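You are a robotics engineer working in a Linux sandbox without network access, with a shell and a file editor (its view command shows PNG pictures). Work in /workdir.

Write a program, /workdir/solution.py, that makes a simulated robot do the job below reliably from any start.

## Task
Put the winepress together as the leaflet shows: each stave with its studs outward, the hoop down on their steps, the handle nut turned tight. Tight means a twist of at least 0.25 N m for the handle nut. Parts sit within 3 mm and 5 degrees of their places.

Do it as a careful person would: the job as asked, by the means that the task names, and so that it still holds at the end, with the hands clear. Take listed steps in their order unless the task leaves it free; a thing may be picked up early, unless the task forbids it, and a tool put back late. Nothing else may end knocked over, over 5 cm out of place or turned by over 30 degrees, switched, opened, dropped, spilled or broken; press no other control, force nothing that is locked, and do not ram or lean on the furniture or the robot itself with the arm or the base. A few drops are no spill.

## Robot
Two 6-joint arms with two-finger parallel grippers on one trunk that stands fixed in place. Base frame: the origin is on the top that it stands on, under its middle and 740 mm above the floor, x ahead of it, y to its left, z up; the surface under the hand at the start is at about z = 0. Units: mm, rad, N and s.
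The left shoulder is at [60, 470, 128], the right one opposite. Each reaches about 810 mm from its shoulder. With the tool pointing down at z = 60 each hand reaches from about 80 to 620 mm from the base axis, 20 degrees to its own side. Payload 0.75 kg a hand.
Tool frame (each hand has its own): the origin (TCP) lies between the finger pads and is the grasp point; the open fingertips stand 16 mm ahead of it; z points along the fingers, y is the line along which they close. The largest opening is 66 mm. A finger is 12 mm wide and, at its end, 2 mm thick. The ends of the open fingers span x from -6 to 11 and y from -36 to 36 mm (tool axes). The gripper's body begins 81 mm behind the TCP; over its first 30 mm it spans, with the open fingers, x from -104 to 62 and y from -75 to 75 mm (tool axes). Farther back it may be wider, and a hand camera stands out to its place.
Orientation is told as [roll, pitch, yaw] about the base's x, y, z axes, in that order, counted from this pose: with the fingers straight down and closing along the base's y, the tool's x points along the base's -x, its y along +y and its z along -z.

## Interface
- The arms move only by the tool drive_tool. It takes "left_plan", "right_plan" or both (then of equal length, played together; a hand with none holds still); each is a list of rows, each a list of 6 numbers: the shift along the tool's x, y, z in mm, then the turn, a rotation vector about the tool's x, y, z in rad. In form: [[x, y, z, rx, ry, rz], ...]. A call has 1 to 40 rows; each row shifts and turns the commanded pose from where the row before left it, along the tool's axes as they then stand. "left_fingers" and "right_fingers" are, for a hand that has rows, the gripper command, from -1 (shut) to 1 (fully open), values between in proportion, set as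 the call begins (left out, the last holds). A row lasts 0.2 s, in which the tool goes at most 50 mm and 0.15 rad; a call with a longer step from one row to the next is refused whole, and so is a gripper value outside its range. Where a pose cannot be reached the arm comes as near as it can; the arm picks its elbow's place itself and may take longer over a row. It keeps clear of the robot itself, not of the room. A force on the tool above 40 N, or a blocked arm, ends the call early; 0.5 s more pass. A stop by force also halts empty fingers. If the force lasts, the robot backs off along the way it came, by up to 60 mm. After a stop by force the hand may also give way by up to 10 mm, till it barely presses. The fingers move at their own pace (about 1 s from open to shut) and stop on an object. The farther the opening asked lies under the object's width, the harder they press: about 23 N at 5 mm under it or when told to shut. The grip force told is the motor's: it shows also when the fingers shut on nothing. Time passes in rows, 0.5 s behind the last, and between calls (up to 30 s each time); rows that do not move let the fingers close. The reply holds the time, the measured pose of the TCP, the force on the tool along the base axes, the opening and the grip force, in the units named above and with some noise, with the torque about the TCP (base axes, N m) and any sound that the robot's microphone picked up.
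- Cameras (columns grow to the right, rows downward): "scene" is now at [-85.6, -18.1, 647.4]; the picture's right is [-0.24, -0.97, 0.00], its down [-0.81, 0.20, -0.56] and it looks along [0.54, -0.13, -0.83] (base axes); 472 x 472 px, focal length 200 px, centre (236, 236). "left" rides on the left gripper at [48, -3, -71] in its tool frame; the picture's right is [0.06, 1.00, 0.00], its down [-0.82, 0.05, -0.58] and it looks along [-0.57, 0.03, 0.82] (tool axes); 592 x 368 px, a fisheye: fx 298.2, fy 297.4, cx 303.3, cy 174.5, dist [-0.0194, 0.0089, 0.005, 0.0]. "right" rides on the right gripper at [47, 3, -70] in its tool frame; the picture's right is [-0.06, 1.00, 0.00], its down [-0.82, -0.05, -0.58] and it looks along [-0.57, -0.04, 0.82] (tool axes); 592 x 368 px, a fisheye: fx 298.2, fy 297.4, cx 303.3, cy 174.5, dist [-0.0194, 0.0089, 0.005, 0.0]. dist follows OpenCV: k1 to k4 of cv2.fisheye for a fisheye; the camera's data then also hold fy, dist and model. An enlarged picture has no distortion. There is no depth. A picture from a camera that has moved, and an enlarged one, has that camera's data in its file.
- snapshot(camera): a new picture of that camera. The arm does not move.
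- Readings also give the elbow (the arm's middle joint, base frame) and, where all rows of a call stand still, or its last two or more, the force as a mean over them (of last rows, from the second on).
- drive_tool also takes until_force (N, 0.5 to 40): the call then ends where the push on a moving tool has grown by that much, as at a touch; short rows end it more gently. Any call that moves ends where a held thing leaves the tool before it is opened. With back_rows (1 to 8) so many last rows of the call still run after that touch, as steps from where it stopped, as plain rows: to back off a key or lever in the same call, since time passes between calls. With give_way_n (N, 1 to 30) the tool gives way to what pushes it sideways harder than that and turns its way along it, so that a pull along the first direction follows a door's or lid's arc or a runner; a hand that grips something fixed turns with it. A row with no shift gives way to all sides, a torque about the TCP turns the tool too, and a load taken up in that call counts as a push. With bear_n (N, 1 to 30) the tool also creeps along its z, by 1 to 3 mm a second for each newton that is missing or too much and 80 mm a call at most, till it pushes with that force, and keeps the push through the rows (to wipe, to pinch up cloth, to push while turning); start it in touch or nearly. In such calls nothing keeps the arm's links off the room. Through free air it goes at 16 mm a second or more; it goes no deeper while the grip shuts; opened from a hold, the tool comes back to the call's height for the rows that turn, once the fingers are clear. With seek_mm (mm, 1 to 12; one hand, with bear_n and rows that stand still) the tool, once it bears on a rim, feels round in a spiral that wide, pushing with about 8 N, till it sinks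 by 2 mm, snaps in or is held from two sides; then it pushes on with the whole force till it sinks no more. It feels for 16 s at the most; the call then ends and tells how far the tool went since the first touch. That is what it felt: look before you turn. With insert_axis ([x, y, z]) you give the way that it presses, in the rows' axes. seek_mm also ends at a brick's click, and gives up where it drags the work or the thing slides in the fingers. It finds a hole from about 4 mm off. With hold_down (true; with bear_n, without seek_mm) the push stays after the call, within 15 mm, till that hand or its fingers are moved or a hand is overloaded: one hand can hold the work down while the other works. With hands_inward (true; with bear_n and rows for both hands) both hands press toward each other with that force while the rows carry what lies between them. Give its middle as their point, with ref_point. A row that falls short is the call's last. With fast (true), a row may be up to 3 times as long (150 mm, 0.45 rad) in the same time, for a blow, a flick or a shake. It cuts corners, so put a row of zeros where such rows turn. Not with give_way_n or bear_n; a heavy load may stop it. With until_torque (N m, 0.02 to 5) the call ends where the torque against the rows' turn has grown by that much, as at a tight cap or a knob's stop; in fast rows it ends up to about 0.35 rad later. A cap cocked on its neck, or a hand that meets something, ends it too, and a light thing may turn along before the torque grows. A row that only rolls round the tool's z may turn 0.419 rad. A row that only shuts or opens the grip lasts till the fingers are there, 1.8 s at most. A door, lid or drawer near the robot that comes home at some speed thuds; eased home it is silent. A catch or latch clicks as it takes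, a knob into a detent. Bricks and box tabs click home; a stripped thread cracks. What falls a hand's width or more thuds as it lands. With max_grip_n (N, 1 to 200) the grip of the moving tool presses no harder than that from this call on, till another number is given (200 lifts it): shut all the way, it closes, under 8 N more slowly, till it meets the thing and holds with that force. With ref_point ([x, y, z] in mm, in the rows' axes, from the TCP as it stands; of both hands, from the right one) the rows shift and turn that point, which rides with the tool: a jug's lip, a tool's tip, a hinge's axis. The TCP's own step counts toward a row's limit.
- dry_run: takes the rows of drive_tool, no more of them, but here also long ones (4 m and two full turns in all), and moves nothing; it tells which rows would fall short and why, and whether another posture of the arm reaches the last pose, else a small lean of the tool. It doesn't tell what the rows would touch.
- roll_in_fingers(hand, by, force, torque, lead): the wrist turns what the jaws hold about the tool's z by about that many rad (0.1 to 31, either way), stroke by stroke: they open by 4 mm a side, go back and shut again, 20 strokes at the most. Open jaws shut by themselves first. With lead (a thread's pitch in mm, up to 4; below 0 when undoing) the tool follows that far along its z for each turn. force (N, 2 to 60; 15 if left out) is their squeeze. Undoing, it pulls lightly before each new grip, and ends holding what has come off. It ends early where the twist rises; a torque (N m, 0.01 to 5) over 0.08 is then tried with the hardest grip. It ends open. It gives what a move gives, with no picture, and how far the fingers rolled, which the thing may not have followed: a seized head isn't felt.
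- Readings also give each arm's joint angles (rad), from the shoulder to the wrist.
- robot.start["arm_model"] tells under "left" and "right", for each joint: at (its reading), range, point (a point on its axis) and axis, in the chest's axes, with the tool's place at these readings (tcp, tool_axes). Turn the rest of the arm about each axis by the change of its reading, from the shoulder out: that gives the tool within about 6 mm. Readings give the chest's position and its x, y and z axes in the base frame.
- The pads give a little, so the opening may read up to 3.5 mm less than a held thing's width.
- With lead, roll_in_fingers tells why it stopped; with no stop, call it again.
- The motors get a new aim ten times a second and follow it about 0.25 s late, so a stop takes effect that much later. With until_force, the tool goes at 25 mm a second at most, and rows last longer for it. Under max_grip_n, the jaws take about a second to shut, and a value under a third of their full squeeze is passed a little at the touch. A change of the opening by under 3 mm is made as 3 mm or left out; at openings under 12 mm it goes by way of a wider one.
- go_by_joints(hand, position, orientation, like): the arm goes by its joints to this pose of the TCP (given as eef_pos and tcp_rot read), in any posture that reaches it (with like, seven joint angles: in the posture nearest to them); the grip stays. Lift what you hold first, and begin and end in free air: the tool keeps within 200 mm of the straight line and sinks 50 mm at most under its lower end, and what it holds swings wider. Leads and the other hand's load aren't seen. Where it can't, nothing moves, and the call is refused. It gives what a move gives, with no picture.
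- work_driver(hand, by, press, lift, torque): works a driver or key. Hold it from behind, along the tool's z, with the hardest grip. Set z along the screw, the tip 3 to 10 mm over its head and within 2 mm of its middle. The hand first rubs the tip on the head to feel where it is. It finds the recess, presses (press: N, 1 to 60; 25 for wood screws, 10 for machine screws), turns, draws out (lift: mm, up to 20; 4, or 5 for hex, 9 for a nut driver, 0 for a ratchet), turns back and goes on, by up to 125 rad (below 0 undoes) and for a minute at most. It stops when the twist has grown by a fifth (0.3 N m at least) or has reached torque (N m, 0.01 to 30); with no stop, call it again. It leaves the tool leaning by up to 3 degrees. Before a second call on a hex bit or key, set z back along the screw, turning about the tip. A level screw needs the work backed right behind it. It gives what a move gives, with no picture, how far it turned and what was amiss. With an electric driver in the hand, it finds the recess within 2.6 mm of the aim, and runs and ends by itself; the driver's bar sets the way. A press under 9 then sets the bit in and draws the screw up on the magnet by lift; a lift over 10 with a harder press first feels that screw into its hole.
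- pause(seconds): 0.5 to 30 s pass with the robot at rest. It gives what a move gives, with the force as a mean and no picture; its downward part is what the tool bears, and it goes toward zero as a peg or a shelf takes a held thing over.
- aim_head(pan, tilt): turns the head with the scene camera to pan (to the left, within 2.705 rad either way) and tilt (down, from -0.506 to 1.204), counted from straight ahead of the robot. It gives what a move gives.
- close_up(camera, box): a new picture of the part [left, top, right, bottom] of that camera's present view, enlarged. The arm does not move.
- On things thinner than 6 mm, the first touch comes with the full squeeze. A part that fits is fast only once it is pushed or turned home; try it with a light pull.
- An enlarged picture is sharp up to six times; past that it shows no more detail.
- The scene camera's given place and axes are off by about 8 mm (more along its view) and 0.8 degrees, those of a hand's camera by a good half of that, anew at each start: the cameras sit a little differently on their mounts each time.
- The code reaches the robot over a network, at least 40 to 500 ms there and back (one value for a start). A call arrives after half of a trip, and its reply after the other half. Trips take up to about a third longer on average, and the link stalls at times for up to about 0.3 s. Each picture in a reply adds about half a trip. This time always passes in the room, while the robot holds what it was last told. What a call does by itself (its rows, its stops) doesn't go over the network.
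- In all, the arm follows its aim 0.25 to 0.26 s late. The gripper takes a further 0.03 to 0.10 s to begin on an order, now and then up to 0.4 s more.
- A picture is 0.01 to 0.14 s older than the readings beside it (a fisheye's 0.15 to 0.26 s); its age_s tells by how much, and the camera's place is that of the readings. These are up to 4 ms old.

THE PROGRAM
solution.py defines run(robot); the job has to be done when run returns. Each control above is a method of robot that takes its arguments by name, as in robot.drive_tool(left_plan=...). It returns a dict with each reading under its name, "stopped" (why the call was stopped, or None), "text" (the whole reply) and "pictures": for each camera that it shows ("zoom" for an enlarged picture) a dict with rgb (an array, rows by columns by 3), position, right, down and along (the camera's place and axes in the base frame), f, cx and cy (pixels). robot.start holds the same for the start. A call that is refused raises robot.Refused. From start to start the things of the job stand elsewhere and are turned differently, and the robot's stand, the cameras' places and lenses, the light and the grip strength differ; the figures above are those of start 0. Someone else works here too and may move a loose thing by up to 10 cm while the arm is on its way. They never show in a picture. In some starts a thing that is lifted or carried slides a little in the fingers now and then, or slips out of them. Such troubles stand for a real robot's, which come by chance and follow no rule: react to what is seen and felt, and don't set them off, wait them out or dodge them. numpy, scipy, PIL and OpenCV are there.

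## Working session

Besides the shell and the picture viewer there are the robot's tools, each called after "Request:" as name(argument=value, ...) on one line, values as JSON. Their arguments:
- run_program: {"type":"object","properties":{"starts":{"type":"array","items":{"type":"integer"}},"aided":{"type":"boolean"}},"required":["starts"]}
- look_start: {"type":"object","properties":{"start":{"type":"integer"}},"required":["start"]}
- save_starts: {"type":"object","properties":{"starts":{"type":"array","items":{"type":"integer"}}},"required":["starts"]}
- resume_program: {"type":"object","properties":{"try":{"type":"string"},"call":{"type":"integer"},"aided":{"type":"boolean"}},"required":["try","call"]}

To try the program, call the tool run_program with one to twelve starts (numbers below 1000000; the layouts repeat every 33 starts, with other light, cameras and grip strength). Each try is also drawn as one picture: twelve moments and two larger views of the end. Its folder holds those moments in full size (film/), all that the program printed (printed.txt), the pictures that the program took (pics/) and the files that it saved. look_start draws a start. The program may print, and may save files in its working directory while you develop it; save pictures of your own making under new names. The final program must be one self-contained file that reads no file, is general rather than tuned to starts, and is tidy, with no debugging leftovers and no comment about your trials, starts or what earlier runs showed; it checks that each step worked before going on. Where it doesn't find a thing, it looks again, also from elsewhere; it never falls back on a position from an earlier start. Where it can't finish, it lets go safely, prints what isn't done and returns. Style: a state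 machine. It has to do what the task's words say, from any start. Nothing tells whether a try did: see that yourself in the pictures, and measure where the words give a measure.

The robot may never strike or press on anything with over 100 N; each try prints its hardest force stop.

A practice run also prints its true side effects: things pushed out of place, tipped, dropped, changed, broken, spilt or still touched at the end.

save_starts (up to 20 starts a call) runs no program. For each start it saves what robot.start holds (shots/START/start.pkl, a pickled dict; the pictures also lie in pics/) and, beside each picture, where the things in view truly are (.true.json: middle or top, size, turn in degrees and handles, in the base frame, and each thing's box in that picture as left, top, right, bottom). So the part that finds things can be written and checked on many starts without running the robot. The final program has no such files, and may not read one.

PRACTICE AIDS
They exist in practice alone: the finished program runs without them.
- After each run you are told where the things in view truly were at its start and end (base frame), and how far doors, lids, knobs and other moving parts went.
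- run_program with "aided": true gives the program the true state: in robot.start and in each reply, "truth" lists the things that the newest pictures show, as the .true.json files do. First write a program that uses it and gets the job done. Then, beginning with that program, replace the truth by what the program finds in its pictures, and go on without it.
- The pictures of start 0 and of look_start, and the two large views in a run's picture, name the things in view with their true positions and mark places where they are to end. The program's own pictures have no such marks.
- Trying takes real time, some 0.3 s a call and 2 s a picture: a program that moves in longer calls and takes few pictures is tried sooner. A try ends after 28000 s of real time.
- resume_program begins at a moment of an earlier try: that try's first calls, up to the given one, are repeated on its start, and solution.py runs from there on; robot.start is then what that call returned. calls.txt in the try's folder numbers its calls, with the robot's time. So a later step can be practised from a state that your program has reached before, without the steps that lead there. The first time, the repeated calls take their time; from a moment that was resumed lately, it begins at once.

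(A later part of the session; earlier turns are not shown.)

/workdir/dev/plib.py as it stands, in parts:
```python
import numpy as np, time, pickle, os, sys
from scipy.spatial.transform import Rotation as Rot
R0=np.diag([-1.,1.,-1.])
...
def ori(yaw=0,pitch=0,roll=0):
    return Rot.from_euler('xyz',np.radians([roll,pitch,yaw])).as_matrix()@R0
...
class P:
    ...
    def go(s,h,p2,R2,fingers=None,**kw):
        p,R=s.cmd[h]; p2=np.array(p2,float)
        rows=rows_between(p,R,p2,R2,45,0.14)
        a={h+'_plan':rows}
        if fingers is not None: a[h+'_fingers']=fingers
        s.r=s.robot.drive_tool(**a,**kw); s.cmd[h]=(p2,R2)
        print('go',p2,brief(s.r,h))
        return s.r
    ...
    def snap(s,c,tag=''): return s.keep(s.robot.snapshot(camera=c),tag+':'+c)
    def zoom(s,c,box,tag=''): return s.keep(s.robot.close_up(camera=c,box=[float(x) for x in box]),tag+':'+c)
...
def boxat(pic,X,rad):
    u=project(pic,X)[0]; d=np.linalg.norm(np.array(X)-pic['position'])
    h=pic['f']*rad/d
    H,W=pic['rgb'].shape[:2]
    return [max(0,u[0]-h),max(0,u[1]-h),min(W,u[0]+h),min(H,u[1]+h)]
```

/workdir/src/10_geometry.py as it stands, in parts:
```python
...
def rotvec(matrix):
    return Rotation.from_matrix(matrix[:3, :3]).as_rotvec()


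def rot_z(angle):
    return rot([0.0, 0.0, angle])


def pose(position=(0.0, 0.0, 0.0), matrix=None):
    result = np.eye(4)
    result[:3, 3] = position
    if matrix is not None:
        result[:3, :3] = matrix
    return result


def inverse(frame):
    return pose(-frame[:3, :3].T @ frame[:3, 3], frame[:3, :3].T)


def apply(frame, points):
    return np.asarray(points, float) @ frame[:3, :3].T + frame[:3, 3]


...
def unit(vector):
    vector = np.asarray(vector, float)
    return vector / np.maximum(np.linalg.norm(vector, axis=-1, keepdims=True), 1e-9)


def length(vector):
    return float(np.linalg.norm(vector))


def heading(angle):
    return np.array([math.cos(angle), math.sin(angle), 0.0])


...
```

View /workdir/tmp/m.png

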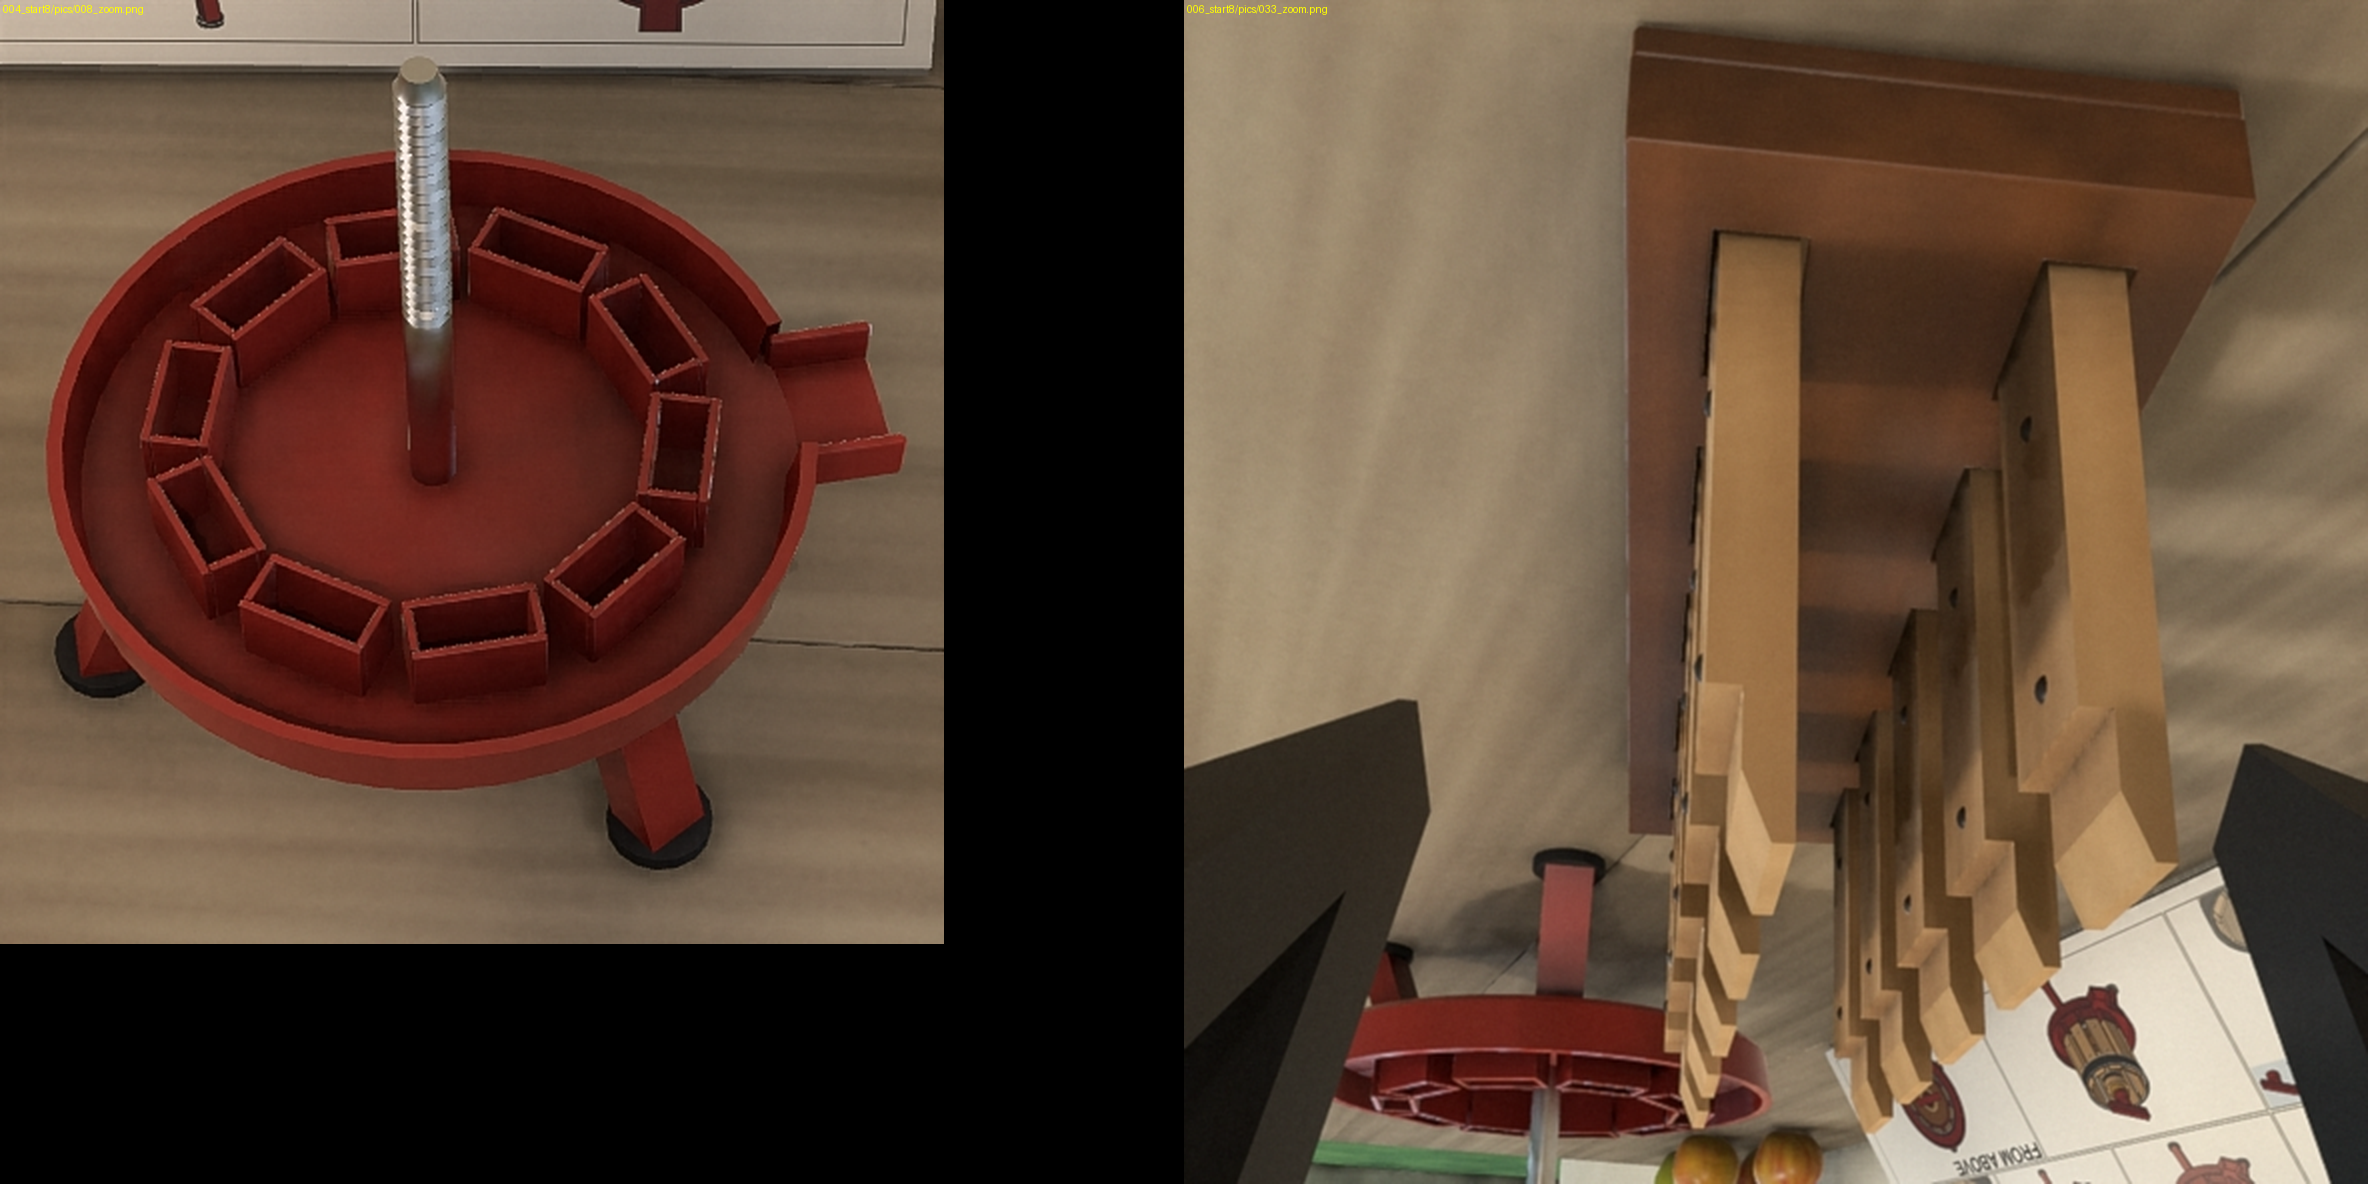

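```bash
cd /workdir; cat > src/00_head.py <<'E'
import math

import cv2
import numpy as np
from scipy.spatial.transform import Rotation

E
cat > src/20_shapes.py <<'E'
# ---------------------------------------------------------------- shapes


class Convex:
    """A convex solid, given by its faces' outward normals and their distances from the origin."""

    def __init__(self, normals, distances):
        self.normals, self.distances = np.array(normals, float), np.array(distances, float)

    @classmethod
    def around(cls, corners):
        faces = np.unique(ConvexHull(corners).equations.round(5), axis=0)
        return cls(faces[:, :3], -faces[:, 3])

    @classmethod
    def box(cls, frame, low, high):
        normals = np.r_[frame[:3, :3].T, -frame[:3, :3].T]
        return cls(normals, np.r_[high, np.negative(low)] + normals @ frame[:3, 3])

    def span(self, starts, rays, grow):
        room = self.distances + grow - starts @ self.normals.T
        rate = rays @ self.normals.T
        rate = np.where(np.abs(rate) < 1e-9, 1e-9, rate)
        reach = room / rate
        return np.where(rate < 0, reach, -np.inf).max(1), np.where(rate > 0, reach, np.inf).min(1)

    def distance(self, points):
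        return (points @ self.normals.T - self.distances).max(1)


class Cylinder:
    """An upright cylinder."""

    def __init__(self, radius, low, high, centre=(0.0, 0.0)):
        self.radius, self.low, self.high, self.centre = radius, low, high, np.array(centre, float)

    def span(self, starts, rays, grow):
        flat, way = starts[:, :2] - self.centre, rays[:, :2]
        square = (way ** 2).sum(1) + 1e-9
        nearest = -(flat * way).sum(1) / square
        inside = nearest ** 2 - ((flat ** 2).sum(1) - (self.radius + grow) ** 2) / square
        half = np.where(inside > 0, np.sqrt(np.abs(inside)), -1e9)
        rise = np.where(np.abs(rays[:, 2]) < 1e-9, 1e-9, rays[:, 2])
        first, second = (self.low - grow - starts[:, 2]) / rise, (self.high + grow - starts[:, 2]) / rise
        return (np.maximum(nearest - half, np.minimum(first, second)),
                np.minimum(nearest + half, np.maximum(first, second)))

    def distance(self, points):
        aside = np.linalg.norm(points[:, :2] - self.centre, axis=1) - self.radius
        above = np.maximum(self.low - points[:, 2], points[:, 2] - self.high)
        return np.hypot(np.maximum(aside, 0), np.maximum(above, 0)) + np.minimum(np.maximum(aside, above), 0)


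class Shape:
    """A rigid thing: the edges that a camera can see of it, and the solids that it fills.

    An edge sample is a point, its tangent, and for each of the two faces that meet there the face's
    normal and the direction into it. "Lit" edges border an upward face that outshines its surroundings.
    """

    def __init__(self):
        self.samples, self.barrels, self.solids = [], [], []
        self.table = None

    def edge(self, points, tangents, first, second, colour, lit=False):
        points = np.asarray(points, float)
        tangents, first, second = (unit(np.broadcast_to(v, points.shape)) for v in (tangents, first, second))
        into_first, into_second = np.cross(tangents, first), np.cross(tangents, second)
        into_first *= -np.sign((into_first * second).sum(1, keepdims=True))
        into_second *= -np.sign((into_second * first).sum(1, keepdims=True))
        marks = np.tile([colour, lit], (len(points), 1))
        self.samples.append(np.c_[points, tangents, first, second, into_first, into_second, marks])

    def line(self, start, end, first, second, colour, count, lit=False):
        start, end = np.asarray(start, float), np.asarray(end, float)
        steps = (np.arange(count)[:, None] + 1.0) / (count + 1.0)
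        self.edge(start + steps * (end - start), end - start, first, second, colour, lit)

    def circle(self, radius, height, facing, outward, colour, count, lit=False, gap=0.0, centre=(0.0, 0.0)):
        angles = gap + (np.arange(count) + 0.5) / count * (2 * math.pi - 2 * gap)
        radial = np.c_[np.cos(angles), np.sin(angles), np.zeros(count)]
        points = radius * radial + [centre[0], centre[1], height]
        self.edge(points, np.cross(UP, radial), facing * UP, outward * radial, colour, lit)

    def barrel(self, radius, low, high, colour, count):
        self.barrels.append((radius, low + (np.arange(count) + 1.0) / (count + 1.0) * (high - low), colour))

    def tube(self, bore, radius, low, high, colour, count, foot=True):
        self.circle(radius, high, 1, 1, colour, count)
        if foot:
            self.circle(radius, low, -1, 1, colour, count)
        if high - low > 6:
            self.barrel(radius, low, high, colour, int((high - low) / 3))
        self.solids.append((Cylinder(radius, low, high), Cylinder(bore, -1e4, 1e4) if bore else None))

    def prism(self, profile, half, colour, step, frame=np.eye(4)):
        """The edges of a counter-clockwise (x, z) profile drawn out along y; hollow corners are left out."""
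        corners = np.array([[x, 0.0, z] for x, z in profile])
        sides = np.roll(corners, -1, 0) - corners
        normals = unit(np.cross([0.0, 1.0, 0.0], sides))
        across, turn = np.array([0.0, half, 0.0]), frame[:3, :3]
        for k, corner in enumerate(corners):
            count = int(round(length(sides[k]) / step))
            for end in (across, -across) if count else ():
                self.line(apply(frame, corner + end), apply(frame, corner + sides[k] + end),
                          turn @ normals[k], turn @ end, colour, count)
            if sides[k] @ normals[k - 1] < 0:
                self.line(apply(frame, corner - across), apply(frame, corner + across),
                          turn @ normals[k - 1], turn @ normals[k], colour, int(round(2 * half / step)))

    def edges_from(self, eye):
        """All edge samples as seen from a point: place, tangent, own side, colour, kind, and which face the eye."""
        if self.table is None:
            self.table = np.concatenate(self.samples) if self.samples else np.zeros((0, 20))
        points, tangents, first, second, into_first, into_second = np.split(self.table[:, :18], 6, axis=1)
        colours, lit = self.table[:, 18].astype(int), self.table[:, 19] > 0
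        sight = unit(eye - points)
        facing_first, facing_second = (first * sight).sum(1), (second * sight).sum(1)
        crease = (facing_first > 0) & (facing_second > 0)
        take_first = np.where(crease, first[:, 2] >= second[:, 2], facing_first > 0)
        own = np.where(take_first[:, None], into_first, into_second)
        kinds = np.where(crease, CREASE, OUTLINE)
        kinds[lit & take_first | crease & (np.abs(first[:, 2] - second[:, 2]) > 0.6)] = BRIGHT
        shown = np.maximum(facing_first, facing_second) > 0.03
        shown &= ~crease | (np.minimum(facing_first, facing_second) > 0.06)
        columns = [[points], [tangents], [own], [colours], [kinds], [shown]]
        for radius, heights, colour in self.barrels:
            far = max(math.hypot(eye[0], eye[1]), radius * 1.0001)
            for side in (-1, 1):
                radial = heading(math.atan2(eye[1], eye[0]) + side * math.acos(radius / far))
                count = len(heights)
                values = (radius * radial + heights[:, None] * UP, np.tile(UP, (count, 1)), np.tile(-radial, (count, 1)),
                          np.full(count, colour), np.full(count, OUTLINE), np.full(count, far > radius * 1.15))
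                for column, value in zip(columns, values):
                    column.append(value)
        return [np.concatenate(column) for column in columns]

    def hides(self, points, eye, grow):
        rays = eye - points
        nearest = 0.5 / np.linalg.norm(rays, axis=1)
        hidden = np.zeros(len(points), bool)
        for solid, hollow in self.solids:
            enter, leave = solid.span(points, rays, grow)
            enter, leave = np.maximum(enter, nearest), np.minimum(leave, 1.0)
            hit = enter < leave
            if hollow is not None and hit.any():
                hollow_enter, hollow_leave = hollow.span(points, rays, -grow)
                hit &= (enter < hollow_enter) | (leave > hollow_leave)
            hidden |= hit
        return hidden

    def distance(self, points):
        nearest = np.full(len(points), np.inf)
        for solid, hollow in self.solids:
            away = solid.distance(points)
            nearest = np.minimum(nearest, away if hollow is None else np.maximum(away, -hollow.distance(points)))
        return nearest


OUTLINE, CREASE, BRIGHT = range(3)
ANY, RED, WOOD, BROWN, GOLD, STEEL, BLACK = range(7)
E
cat > src/30_vision.py <<'E'
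# ---------------------------------------------------------------- pictures


def camera_pose(picture):
    axes = np.c_[picture["right"], picture["down"], picture["along"]]
    left, _, right = np.linalg.svd(axes)
    return pose(picture["position"], left @ right)


class View:
    """A picture without distortion, and the camera's pose as the robot reads it."""

    def __init__(self, picture):
        self.rgb = np.asarray(picture["rgb"], np.float32)
        self.focal, self.centre = picture["f"], np.array([picture["cx"], picture["cy"]]) - 0.5
        self.camera = camera_pose(picture)
        self.blurred = {}

    def project(self, points):
        points = np.atleast_2d(points)
        return self.centre + self.focal * points[:, :2] / np.maximum(points[:, 2:], 1.0)

    def rays(self, pixels):
        pixels = np.atleast_2d(pixels)
        return np.c_[(pixels - self.centre) / self.focal, np.ones(len(pixels))]

    def contains(self, pixels, margin):
        height, width = self.rgb.shape[:2]
        return (pixels >= margin).all(1) & (pixels[:, 0] < width - margin) & (pixels[:, 1] < height - margin)

    def sample(self, pixels, blur=1.0):
        if blur not in self.blurred:
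            self.blurred[blur] = cv2.GaussianBlur(self.rgb, (0, 0), blur)
        pixels = pixels.astype(np.float32)
        return cv2.remap(self.blurred[blur], pixels[..., 0], pixels[..., 1], cv2.INTER_LINEAR,
                         borderMode=cv2.BORDER_REPLICATE)


def likeness(colour, rgb):
    """How well pixels go with one of the parts' colours, from 0 to 1."""
    return np.ones(rgb.shape[:-1])


class Sight:
    """One shape in one view. placing(x) gives its pose in the camera's frame for the unknowns x."""

    def __init__(self, view, shape, placing, measured=True, weight=1.0):
        self.view, self.shape, self.placing, self.measured, self.weight = view, shape, placing, measured, weight
        self.points = np.zeros((0, 3))
        self.support, self.matched = 0.0, 0

    def search(self, x, others, reach):
        """Looks across each visible edge, up to reach mm to either side, for edges in the picture."""
        view, frame = self.view, self.placing(x)
        eye = inverse(frame)[:3, 3]
        points, tangents, own, colours, kinds, shown = self.shape.edges_from(eye)
        seen = apply(frame, points)
        pixels = view.project(seen)
        along = view.project(apply(frame, points + 0.1 * tangents)) - pixels
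        scale = view.focal / np.maximum(seen[:, 2], 1.0)
        shown = shown & (seen[:, 2] > 10) & view.contains(pixels, 5) & (np.linalg.norm(along, axis=1) > 0.015 * scale)
        index = np.flatnonzero(shown)
        index = index[~self.shape.hides(points[index], eye, -0.15)]
        for other in others:
            if other is not self and other.view is view and len(index):
                back = inverse(other.placing(x))
                grow = -0.3 if other.measured else 1.0
                index = index[~other.shape.hides(apply(back, seen[index]), back[:3, 3], grow)]
        self.index, self.points = index, points[index]
        if not len(index):
            return
        pixels, along, colours, kinds = pixels[index], unit(along[index]), colours[index], kinds[index]
        self.normals = along[:, ::-1] * [-1, 1]
        inward = view.project(apply(frame, points[index] + 0.1 * own[index])) - pixels
        self.normals *= np.where((inward * self.normals).sum(1) < 0, -1, 1)[:, None]
        self.pixels, self.scale = pixels, float(np.median(scale[index]))
        half = max(reach * self.scale, 4.0)
        step = 0.5 if half < 14 else 1.0 if half < 36 else 2.0
        offsets = np.arange(-int(half / step) - 7, int(half / step) + 8) * step
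        lines = pixels[:, None] + offsets[None, :, None] * self.normals[:, None]
        blur = max(0.8, step)
        profile = sum(view.sample(lines + k * blur * along[:, None], blur) for k in (-3, -1.5, 0, 1.5, 3)) / 5
        lag = 2 if step < 1 else 1
        change = profile[:, 2 * lag:] - profile[:, :-2 * lag]
        level = profile[:, lag:-lag].mean(2) + 25
        grey = change.mean(2)
        tint = np.linalg.norm(change - grey[..., None], axis=2)
        grey = np.where((kinds == BRIGHT)[:, None], np.maximum(grey, 0), np.abs(grey))
        strength = np.where((kinds == BRIGHT)[:, None] & (grey == 0), 0, np.hypot(grey, tint))
        before, middle, after = strength[:, :-2], strength[:, 1:-1], strength[:, 2:]
        peak = (middle > before) & (middle >= after)
        bend = np.minimum(before + after - 2 * middle, -1e-6)
        self.found = offsets[lag + 1:-lag - 1] + step * np.clip(0.5 * (before - after) / bend, -0.5, 0.5)
        contrast = np.maximum(middle - 1.0, 0) / level[:, 1:-1]
        inner = np.minimum(np.arange(lag + 1, len(offsets) - lag - 1) + 2 * lag + 1, len(offsets) - 1)
        fitting = np.ones(contrast.shape)
        for colour in np.unique(colours):
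            fitting[colours == colour] = likeness(colour, profile[colours == colour][:, inner])
        self.worth = np.where(peak, contrast ** 2 / (contrast ** 2 + 0.05 ** 2) * fitting, 0)

    def offsets(self, x):
        moved = self.view.project(apply(self.placing(x), self.points)) - self.pixels
        return (moved * self.normals).sum(1)

    def pull(self, offsets, width):
        """Where the picture's edges draw each sample, and how surely."""
        nearness = self.worth * np.exp(-0.5 * ((self.found - offsets[:, None]) / width) ** 2)
        total = nearness.sum(1)
        return (nearness * self.found).sum(1) / (total + 1e-9) - offsets, total / (total + 0.25)


class Fit:
    """Finds the unknowns x that lay the shapes on the pictures' edges. Each starts at 0, give or take its spread."""

    def __init__(self, sights, spread, reach, start=None):
        spread = np.asarray(spread, float)
        x = np.zeros(len(spread)) if start is None else np.array(start, float)
        measured = [sight for sight in sights if sight.measured]
        information = np.diag(spread ** -2.0)
        reaches = [reach] + [r for r in (8.0, 3.0) if r < 0.6 * reach] + [1.2]
        for reach in reaches:
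            for sight in measured:
                sight.search(x, sights, reach)
            active = [sight for sight in measured if len(sight.points)]
            slopes = [self.slope(sight, x, spread) for sight in active]
            for part in (0.55, 0.55, 0.45, 0.38, 0.3, 0.25, 0.2, 0.2):
                information, drift = np.diag(spread ** -2.0), -x / spread ** 2
                for sight, slope in zip(active, slopes):
                    width = max(part * reach * sight.scale, 0.9)
                    error, trust = sight.pull(sight.offsets(x), width)
                    trust = trust * sight.weight / (2.5 * width) ** 2
                    information += slope.T @ (trust[:, None] * slope)
                    drift += slope.T @ (trust * error)
                x = x + np.linalg.solve(information, drift)
        for sight in measured:
            sight.support, sight.matched = 0.0, 0
            if len(sight.points):
                near = np.abs(sight.found - sight.offsets(x)[:, None]) < max(1.2, 0.3 * sight.scale)
                sight.hits = (sight.worth * near).max(1)
                sight.support, sight.matched = float(sight.hits.mean()), float(sight.hits.sum())
        self.x, self.covariance = x, np.linalg.inv(information)

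    @staticmethod
    def slope(sight, x, spread):
        here, steps = sight.offsets(x), np.minimum(spread, 1.0) * 1e-3
        return np.array([(sight.offsets(x + step * axis) - here) / step for step, axis in zip(steps, np.eye(len(x)))]).T


def nudged(frame, x, pivot=None):
    """A pose shifted by x[:3] and turned by x[3:6] about a point, all in the axes of the pose's parent."""
    pivot = frame[:3, 3] if pivot is None else pivot
    turn = rot(x[3:6])
    return pose(pivot + x[:3] + turn @ (frame[:3, 3] - pivot), turn @ frame[:3, :3])
E
sed -i 's/from scipy.spatial.transform import Rotation/from scipy.spatial import ConvexHull\nfrom scipy.spatial.transform import Rotation/' src/00_head.py
cat > dev/core.py <<'E'
import glob, json, pickle, os, sys
from PIL import Image
def load(upto='99', ns=None):
    ns={} if ns is None else ns
    for f in sorted(glob.glob('/workdir/src/*.py')):
        if os.path.basename(f)[:2]<=upto: exec(compile(open(f).read(),f,'exec'),ns)
    return ns
import numpy as np, cv2
def pic(path):
    d=json.load(open(path[:-4]+'.json')); d={k:(np.array(v) if isinstance(v,list) else v) for k,v in d.items()}
    d['rgb']=np.array(Image.open(path).convert('RGB')); return d
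def draw(view,sights,x,scale=2,gain=1.0):
    im=cv2.resize(np.clip(view.rgb*gain,0,255).astype(np.uint8),None,fx=scale,fy=scale,interpolation=cv2.INTER_CUBIC)
    for s in sights:
        if s.view is not view or not s.measured or not len(s.points): continue
        T=s.placing(x); u=(view.project(s.points@T[:3,:3].T+T[:3,3])+0.5)*scale-0.5
        hits=getattr(s,'hits',np.zeros(len(u)))
        if len(hits)!=len(u): hits=np.zeros(len(u))
        for p,h in zip(u,hits):
            cv2.circle(im,(int(round(p[0]*8)),int(round(p[1]*8))),8 if scale>=1.5 else 6,(0,255,0) if h>0.4 else (0,120,255),-1,cv2.LINE_AA,3)
    return im
def save(ims,out,cols=2):
    h=max(i.shape[0] for i in ims); w=max(i.shape[1] for i in ims); rows=(len(ims)+cols-1)//cols
    M=np.zeros((rows*h,cols*w,3),np.uint8)
    for k,i in enumerate(ims): M[k//cols*h:k//cols*h+i.shape[0],k%cols*w:k%cols*w+i.shape[1]]=i
    Image.fromarray(M).save(out)
E
python3 - <<'E'
import sys; sys.path.insert(0,'/workdir/dev')
from core import *
globals().update(load('30'))
v=View(pic('/workdir/runs/004_start8/pics/008_zoom.png'))
def back(u,w,z):
    d=v.camera[:3,:3]@v.rays([u/2,w/2])[0]; c=v.camera[:3,3]; return c+d*(z-c[2])/d[2]
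c=np.array([379.8,52.6,0])
for z in (83,85,87):
  print(z)
  for nm,pts in dict(s1=[(402,601),(535,584),(547,638),(413,655)],s2=[(172,340),(231,346),(207,447),(141,440)],s3=[(498,208),(607,249),(583,288),(470,249)],s4=[(652,393),(721,399),(712,497),(640,490)]).items():
    P=np.array([back(*p,z) for p in pts])-c; m=P.mean(0)
    print(nm,m.round(1),np.hypot(*m[:2]).round(1),np.degrees(np.arctan2(m[1],m[0])).round(1),[round(length(P[i]-P[i-1]),1) for i in range(4)])
for z in (77,79,81): print(z,[np.hypot(*(back(*p,z)-c)[:2]).round(1) for p in [(430,151),(430,164),(430,744),(430,757),(47,440),(63,440)]])
for z in (57,59,61): print(z,np.hypot(*(back(430,790,z)-c)[:2]).round(1))
for p in [(870,323),(905,436),(775,335),(818,444)]:
    q=back(*p,72)-c; print(q.round(1), (rot_z(-np.radians(14-90))@q).round(1))
for p in [(660,822),(103,650)]:
    q=back(*p,4)-c; print(q.round(1), (rot_z(-np.radians(14-90))@q).round(1))
E
```

```text
83
s1 [-60.1 -16.   83. ] 62.2 -165.1 [16.2, 32.5, 16.3, 32.4]
s2 [ 5.1 61.4 83. ] 61.6 85.3 [33.3, 15.3, 33.3, 16.8]
s3 [ 60.3 -24.1  83. ] 64.9 -21.8 [16.3, 31.9, 15.0, 32.3]
s4 [ -2.6 -63.6  83. ] 63.6 -92.4 [31.3, 17.5, 31.5, 17.8]
85
s1 [-61.5 -16.1  85. ] 63.6 -165.3 [16.1, 32.4, 16.2, 32.3]
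s2 [ 3.4 61.  85. ] 61.1 86.8 [33.2, 15.3, 33.2, 16.7]
s3 [ 58.4 -24.2  85. ] 63.2 -22.5 [16.2, 31.8, 15.0, 32.1]
s4 [ -4.3 -63.5  85. ] 63.7 -93.9 [31.2, 17.4, 31.4, 17.8]
87
s1 [-63.  -16.2  87. ] 65.0 -165.6 [16.1, 32.3, 16.1, 32.1]
s2 [ 1.7 60.6 87. ] 60.6 88.4 [33.1, 15.2, 33.1, 16.6]
s3 [ 56.5 -24.3  87. ] 61.5 -23.3 [16.1, 31.7, 14.9, 32.0]
s4 [ -6.  -63.5  87. ] 63.7 -95.4 [31.1, 17.3, 31.3, 17.7]
77 [np.float64(99.3), np.float64(94.5), np.float64(93.0), np.float64(96.7), np.float64(96.5), np.float64(92.4)]
79 [np.float64(97.3), np.float64(92.5), np.float64(94.3), np.float64(98.0), np.float64(96.1), np.float64(92.1)]
81 [np.float64(95.3), np.float64(90.5), np.float64(95.7), np.float64(99.3), np.float64(95.8), np.float64(91.8)]
57 93.1
59 94.4
61 95.6
[  50.7 -111.7   72. ] [120.6  22.2  72. ]
[  13.3 -120.7   72. ] [120.3 -16.3  72. ]
[ 44.8 -86.9  72. ] [95.2 22.4 72. ]
[  9.1 -98.6  72. ] [ 97.9 -15.1  72. ]
[-64.5 -65.    4. ] [ 47.4 -78.3   4. ]
[-20.2  88.5   4. ] [-90.8   1.8   4. ]
```

```bash
cd /workdir; cat > dev/shapes_g.py <<'E'
G=dict(rim_o=96,rim_i=92,rim_t=79,pan_b=60,floor=65,ring=63,so_w=16.2,so_t=8.2,si_w=14.5,si_t=6.5,so_z=85,sp_r=6,sp_c=195,sp_t=4.2,
 spout=120,spout_w=19,spout_z=73,leg=91,foot=13,foot_z=4,
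 step=90,neck=6,taper=102,tip=2,
 d_t=3,d_hub=14,d_bore=6.6,p_t=16,p_hub=22,p_bore=6.6,s_bore=6.6,s_b0=11,s_b1=19,w_r=17,w_h=10,w_bore=6.6,h_i=66)
def pan_shape(G):
    s=Shape()
    s.circle(G['rim_o'],G['rim_t'],1,1,RED,100,lit=False,gap=0.26)
    s.circle(G['rim_i'],G['rim_t'],1,-1,RED,100,lit=True,gap=0.26)
    s.circle(G['rim_o'],G['pan_b'],-1,1,RED,80,gap=0.26)
    s.solids+= [(Cylinder(G['rim_o'],G['pan_b'],G['rim_t']),Cylinder(G['rim_i'],-1e4,1e4)),(Cylinder(G['rim_o'],G['pan_b'],G['floor']),None),(Cylinder(6,G['floor'],200),None)]
    s.barrel(G['sp_r'],G['floor']+15,125,STEEL,10)
    s.circle(G['sp_t'],200,1,1,STEEL,12)
    for k in range(10):
        F=pose(matrix=rot_z(np.radians(18+36*k)))@pose([G['ring'],0,0]); R=F[:3,:3]
        for (t,w,o) in ((G['so_t'],G['so_w'],1),(G['si_t'],G['si_w'],-1)):
            for sg in (-1,1):
                s.line(apply(F,[sg*t,-w,G['so_z']]),apply(F,[sg*t,w,G['so_z']]),UP,R@[sg*o,0,0],RED,6,True)
                s.line(apply(F,[-t,sg*w,G['so_z']]),apply(F,[t,sg*w,G['so_z']]),UP,R@[0,sg*o,0],RED,3,True)
        s.solids.append((Convex.box(F,[-G['so_t'],-G['so_w'],G['floor']],[G['so_t'],G['so_w'],G['so_z']]),Convex.box(F,[-G['si_t'],-G['si_w'],-1e3],[G['si_t'],G['si_w'],1e3])))
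    for sg in (-1,1):
        s.line([98,sg*G['spout_w'],G['spout_z']],[G['spout'],sg*G['spout_w'],G['spout_z']],UP,[0,sg,0],RED,6)
    for a in (60,180,300):
        s.circle(G['foot'],G['foot_z'],1,1,BLACK,16,centre=G['leg']*heading(np.radians(a))[:2])
    return s
def stave_shape(G):
    s=Shape()
    prof=[(-6,0),(6,0),(6,G['step']),(-6+G['neck'],G['step']),(-6+G['neck'],G['taper']),(-6+G['tip'],112),(-6,112)]
    s.prism(prof,14,WOOD,3.0)
    s.solids=[(Convex.box(np.eye(4),[-6,-14,0],[6,14,G['step']]),None),(Convex.around([[x,y,z] for x,z in prof[3:]+[(-6,G['step'])] for y in (-14,14)]),None)]
    return s
def disc_shape(G):
    s=Shape(); s.tube(G['d_bore'],51,0,G['d_t'],STEEL,80); s.tube(G['d_bore'],G['d_hub'],G['d_t'],22,STEEL,30,foot=False); s.circle(G['d_bore'],22,1,-1,STEEL,20); return s
def plate_shape(G):
    s=Shape(); s.tube(G['p_bore'],51,0,G['p_t'],BROWN,80); s.tube(G['p_bore'],G['p_hub'],G['p_t'],30,BROWN,40,foot=False); s.circle(G['p_bore'],30,1,-1,BROWN,20); return s
def spacer_shape(G):
    s=Shape(); s.tube(G['s_bore'],25,0,30,WOOD,48); s.circle(G['s_bore'],30,1,-1,WOOD,20)
    s.circle(25,G['s_b0'],-1,1,ANY,40);s.circle(25,G['s_b1'],-1,1,ANY,40); return s
def washer_shape(G):
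    s=Shape(); s.tube(G['w_bore'],G['w_r'],0,G['w_h'],GOLD,40); s.circle(G['w_bore'],G['w_h'],1,-1,GOLD,20); return s
def hoop_shape(G):
    s=Shape(); s.tube(G['h_i'],71,0,18,BLACK,90); s.circle(G['h_i'],18,1,-1,BLACK,90); s.circle(G['h_i'],0,-1,-1,BLACK,90); return s
E
cat > dev/calib.py <<'E'
import sys; sys.path.insert(0,'/workdir/dev')
from core import *
ns=load('30'); globals().update(ns)
exec(open('/workdir/dev/shapes_g.py').read())
from scipy.optimize import least_squares
def fit1(view,shape,T0,reach,spread=(20,20,20,.1,.1,.1),occ=()):
    "T0: object pose in the camera frame"
    piv=apply(T0,np.concatenate(shape.samples)[:,:3].mean(0))
    s=Sight(view,shape,lambda x:nudged(T0,x,piv))
    f=Fit([s]+list(occ),spread,reach); return s.placing(f.x),s,f
def calib(items,builder,names,G,rounds=3,occ=None):
    "items: list of [view,T]"
    for r in range(rounds):
        shape=builder(G); M=[]
        for it in items:
            it[1],s,f=fit1(it[0],shape,it[1],2.0,occ=it[2] if len(it)>2 else ())
            s.search(f.x,[s]+list(it[2] if len(it)>2 else ()),2.0 if r==0 else 1.0)
            near=s.worth*np.exp(-0.5*(s.found/max(2.0,(1.0 if r==0 else 0.5)*s.scale))**2); k=near.argmax(1); ok=near.max(1)>0.25
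            tgt=s.pixels+s.normals*s.found[np.arange(len(k)),k][:,None]
            M.append((s.index[ok],tgt[ok],s.normals[ok]))
        def res(p):
            g=dict(G); g.update(zip(names,p[:len(names)])); sh=builder(g); out=[(p[:len(names)]-[G[n] for n in names])*0.3]
            for i,(it,(idx,tgt,nm)) in enumerate(zip(items,M)):
                T=nudged(it[1],p[len(names)+6*i:len(names)+6*i+6]*[1,1,1,.01,.01,.01])
                P=sh.edges_from(inverse(T)[:3,3])[0][idx]
                out.append(((it[0].project(apply(T,P))-tgt)*nm).sum(1))
            return np.concatenate(out)
        p0=np.r_[[G[n] for n in names],np.zeros(6*len(items))]
        o=least_squares(res,p0,loss='cauchy',f_scale=0.5,max_nfev=12,diff_step=None,x_scale=1.0)
        G.update(zip(names,o.x[:len(names)]))
        for i,it in enumerate(items): it[1]=nudged(it[1],o.x[len(names)+6*i:len(names)+6*i+6]*[1,1,1,.01,.01,.01])
        print({n:round(float(G[n]),2) for n in names},'med',np.median(np.abs(o.fun)).round(2))
    return G
E
cat > dev/c1.py <<'E'
exec(open('/workdir/dev/calib.py').read())
import time
def panpose(cx,cy,yaw):
    y=np.radians(yaw-90); return pose(np.r_[cx,cy,0]-8*heading(y),rot_z(y))
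items=[]
sh=pan_shape(G)
for f,P in [('004_start8/pics/008',panpose(367,51,14)),('006_start8/pics/020',panpose(367,51,14)),('006_start8/pics/023',panpose(367,51,14)),('007_start12/pics/005',panpose(215,59,105)),('007_start12/pics/007',panpose(215,59,105)),('007_start12/pics/023',panpose(215,59,105))]:
    v=View(pic(f'/workdir/runs/{f}_zoom.png')); t=time.time()
    T,s,ft=fit1(v,sh,inverse(v.camera)@P,25)
    C=P@inverse(T); d=inverse(v.camera)@C
    print(f,round(s.support,2),len(s.points),'cam shift',(C[:3,3]-v.camera[:3,3]).round(1),'rot',np.degrees(rotvec(C[:3,:3]@v.camera[:3,:3].T)).round(1),round(time.time()-t,2))
    items.append([v,T,(),s,ft])
save([draw(i[0],[i[3]],i[4].x,1.2,1.2) for i in items],'/workdir/tmp/m.png',3)
E
python3 dev/c1.py
```

```text
004_start8/pics/008 0.61 625 cam shift [-2.8  6.8  2.9] rot [ 0.2  0.9 -0.1] 0.1
006_start8/pics/020 0.47 603 cam shift [-5.8  2.9  6.5] rot [-1.9  1.9  1.5] 0.11
006_start8/pics/023 0.64 604 cam shift [-8.  -1.5  3.8] rot [-1.8  1.5  2.3] 0.11
007_start12/pics/005 0.59 534 cam shift [-10.9   0.4  -0.1] rot [-2.2 -0.1 -0.2] 0.08
007_start12/pics/007 0.53 462 cam shift [-7.9 -2.2  6. ] rot [-1.3  1.2 -0. ] 0.08
007_start12/pics/023 0.6 613 cam shift [-16.    1.7   0.3] rot [-0.1 -0.   0.2] 0.08
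```

View /workdir/tmp/m.png

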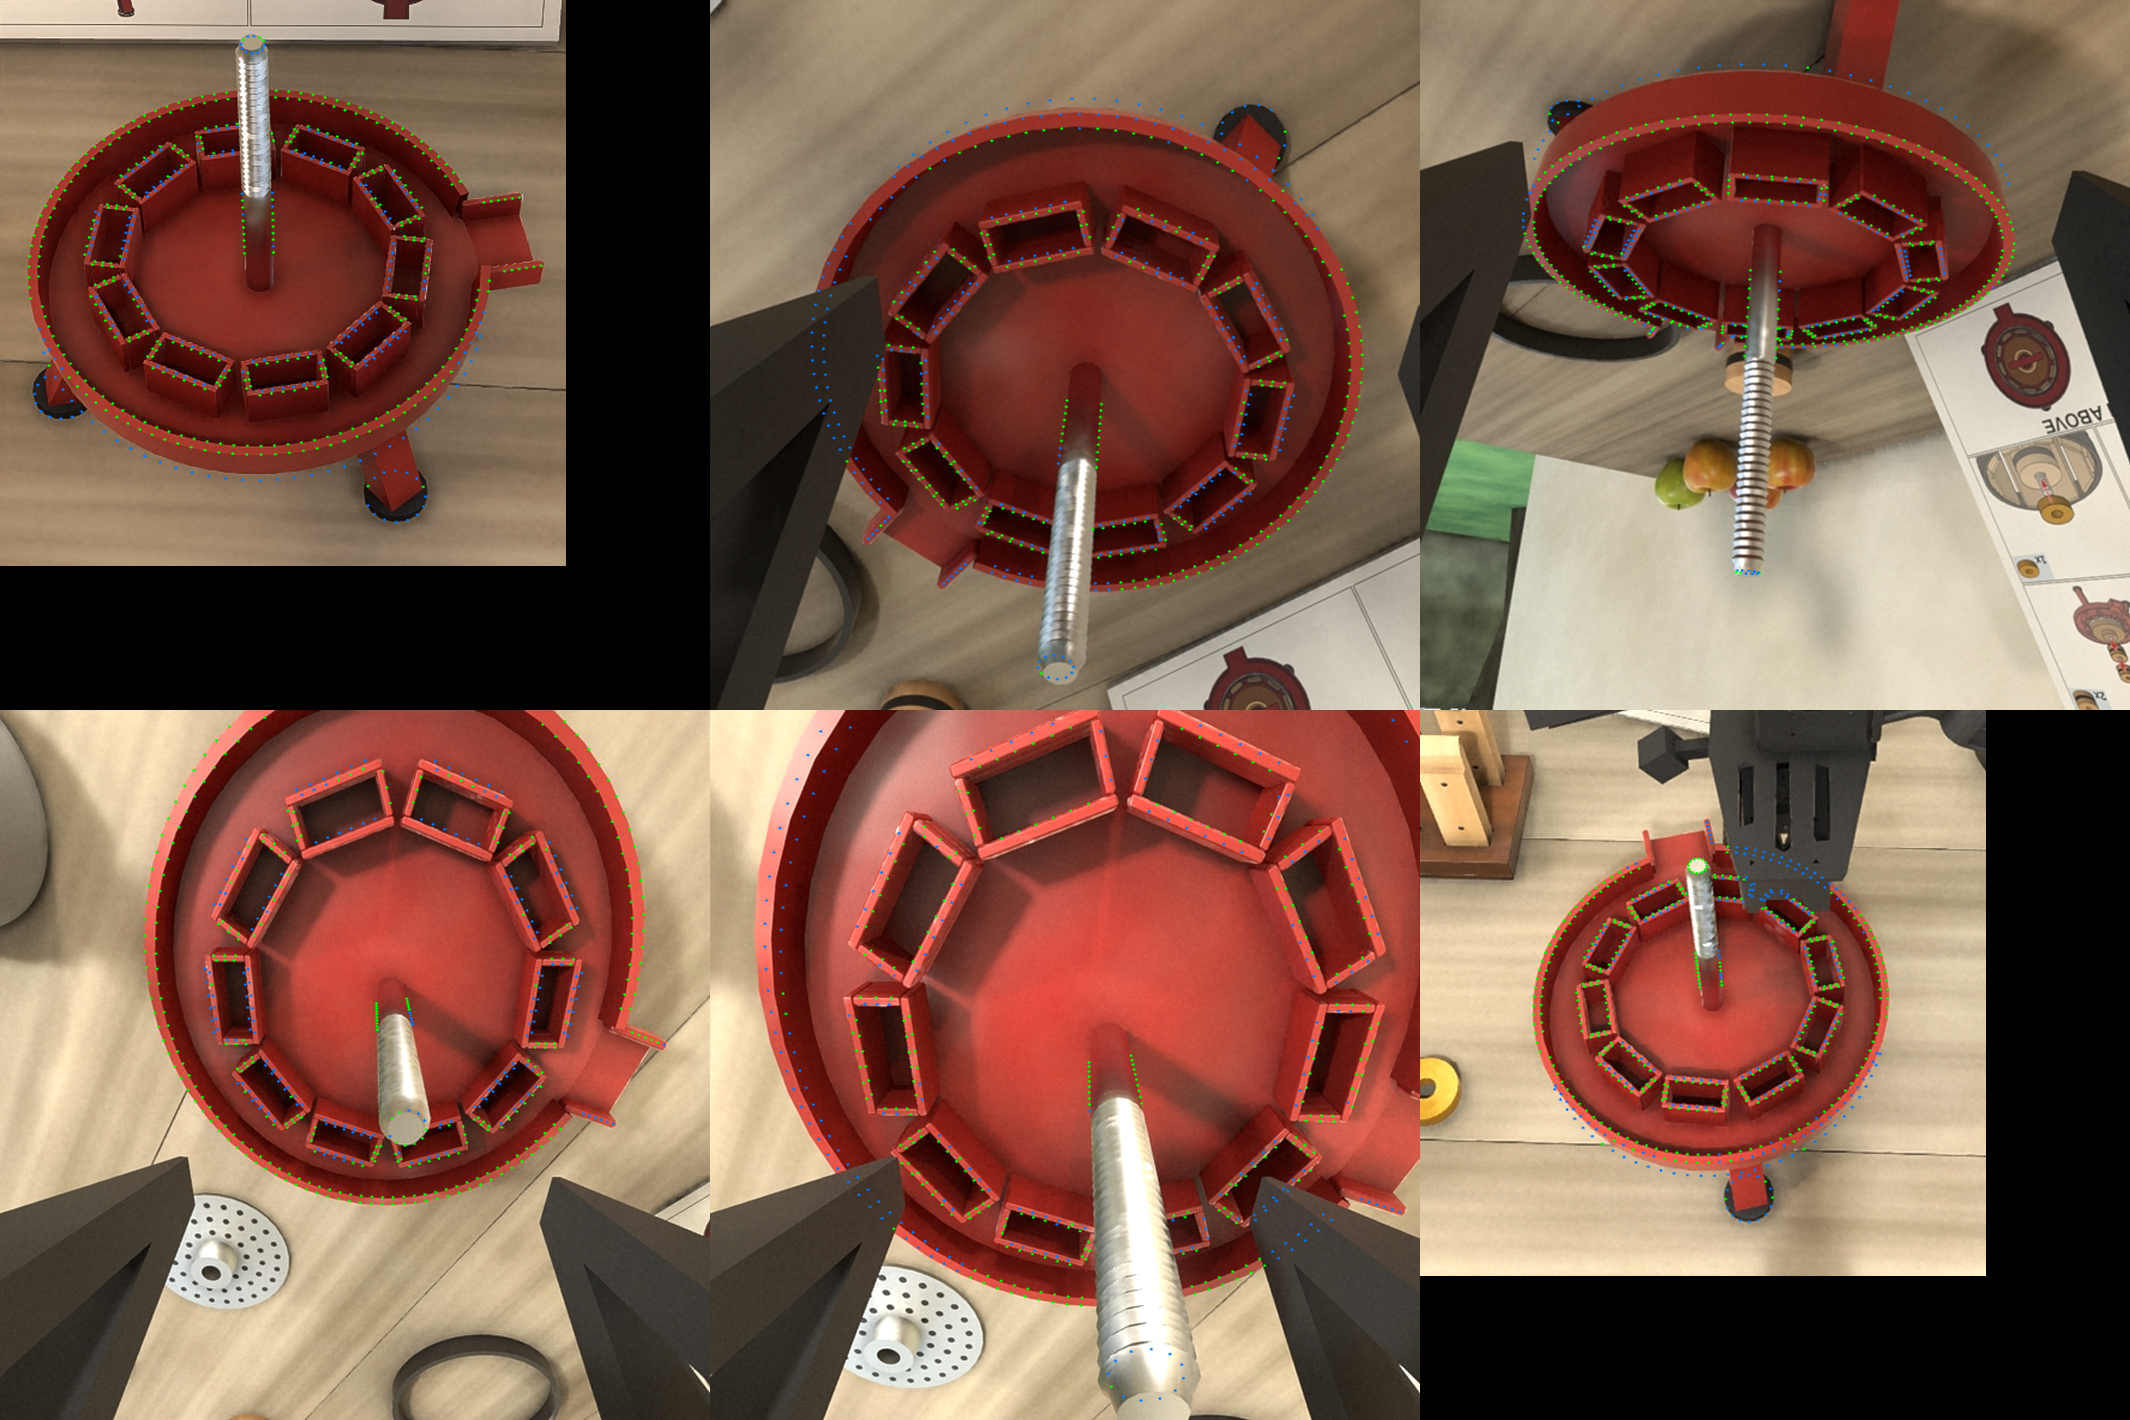

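```bash
cd /workdir; cat >> dev/c1.py <<'E'
G.update(pan_b=63,so_t=8.6,si_t=6.6,so_w=16.6,si_w=14.6)
items=[i[:2] for i in items]
for it in items: it[1]=fit1(it[0],pan_shape(G),it[1],6)[0]
G=calib(items,pan_shape,['rim_i','rim_t','pan_b','ring','so_w','so_t','si_w','si_t','so_z','sp_r','sp_t','spout_w','spout_z','leg','foot','foot_z'],G,4)
out=[]
for it in items:
    T,s,ft=fit1(it[0],pan_shape(G),it[1],2); print(round(s.support,2),end=' '); out.append(draw(it[0],[s],ft.x,1.2,1.2))
save(out,'/workdir/tmp/m.png',3)
E
python3 dev/c1.py | tail -5
cat > dev/p4.py <<'E'
def run(robot):
    a=P(robot)
    sc=robot.start['pictures']['scene']
    T={}
    for t in robot.start['truth']: T.setdefault(t['name'],[]).append(np.array(t['centre']))
    # leaflet steps 5, 6
    for box in ([160,112,184,138],[188,112,212,138],[238,138,268,166],[196,138,222,166]): a.zoom('scene',box,'leaf')
    for name,rad in (('drain disc',62),('pressing plate',62),('spacer block',40),('hoop',85)):
        c=T[name][0]
        a.zoom('scene',boxat(sc,c,rad),name)
        yaw=np.degrees(np.arctan2(c[1]+470,c[0]-60))
        if name=='drain disc': yaw=40
        for pitch,z in ((0,100),(-30,85)):
            R=ori(yaw=yaw,pitch=pitch)
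            a.go('right',c+[0,0,170],R)
            a.go('right',c+[0,0,z]+(0 if pitch==0 else -75)*np.array([np.cos(np.radians(yaw)),np.sin(np.radians(yaw)),0]),R)
            p=a.snap('right',name)
            a.zoom('right',boxat(p,c,rad+12),name)
        a.go('right',c+[0,0,250],ori(yaw=yaw))
    a.go('right',[300,-400,300],ori())
    for name,c,rad in (('washer',np.array([148,200,5.]),30),('nut',np.array([547,383,20.]),55)):
        a.zoom('scene',boxat(sc,c,rad),name)
        for yaw,pitch,z,b in ((0,0,90,0),(-50,-30,70,60),(-10,-30,150,60)) if name=='nut' else ((-70,0,70,0),(-70,-30,50,50)):
            R=ori(yaw=yaw,pitch=pitch)
            d=np.array([np.cos(np.radians(yaw)),np.sin(np.radians(yaw)),0])
            if name=='nut': z=max(z,150 if pitch else 110); b=0
            a.go('left',c+[0,0,220]-b*d,R)
            a.go('left',c+[0,0,z]-b*d,R)
            p=a.snap('left',name)
            a.zoom('left',boxat(p,c,rad+12),name)
            a.go('left',c+[0,0,220]-b*d,R)
    a.go('left',[250,200,250],ori(yaw=-120,pitch=-20))
    for h in ('left','right'):
      for f in (1,0,-0.7):
        a.go(h,*a.cmd[h],fingers=f); a.go(h,*a.cmd[h])
        a.zoom(h,[130,60,470,330],f'fingers')
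E
cat dev/plib.py dev/p4.py | sed "s/print('go',p2,brief(s.r,h))/pass/" > solution.py
```

```text
{'rim_i': 91.99, 'rim_t': 78.52, 'pan_b': 64.6, 'ring': 61.86, 'so_w': 16.25, 'so_t': 8.58, 'si_w': 14.05, 'si_t': 6.23, 'so_z': 84.19, 'sp_r': 5.81, 'sp_t': 3.84, 'spout_w': 17.6, 'spout_z': 72.58, 'leg': 89.96, 'foot': 12.89, 'foot_z': 6.81} med 0.17
{'rim_i': 91.99, 'rim_t': 78.37, 'pan_b': 64.74, 'ring': 61.86, 'so_w': 16.25, 'so_t': 8.57, 'si_w': 14.05, 'si_t': 6.23, 'so_z': 84.03, 'sp_r': 5.81, 'sp_t': 3.87, 'spout_w': 17.28, 'spout_z': 73.0, 'leg': 90.2, 'foot': 13.49, 'foot_z': 8.55} med 0.15
{'rim_i': 91.99, 'rim_t': 78.37, 'pan_b': 64.8, 'ring': 61.86, 'so_w': 16.25, 'so_t': 8.57, 'si_w': 14.05, 'si_t': 6.23, 'so_z': 84.03, 'sp_r': 5.81, 'sp_t': 3.88, 'spout_w': 17.26, 'spout_z': 73.01, 'leg': 90.1, 'foot': 13.62, 'foot_z': 8.66} med 0.15
{'rim_i': 91.99, 'rim_t': 78.37, 'pan_b': 64.82, 'ring': 61.86, 'so_w': 16.25, 'so_t': 8.57, 'si_w': 14.05, 'si_t': 6.23, 'so_z': 84.03, 'sp_r': 5.81, 'sp_t': 3.88, 'spout_w': 17.26, 'spout_z': 73.02, 'leg': 90.14, 'foot': 13.57, 'foot_z': 8.66} med 0.15
0.91 0.83 0.87 0.97 0.9 0.79 
```

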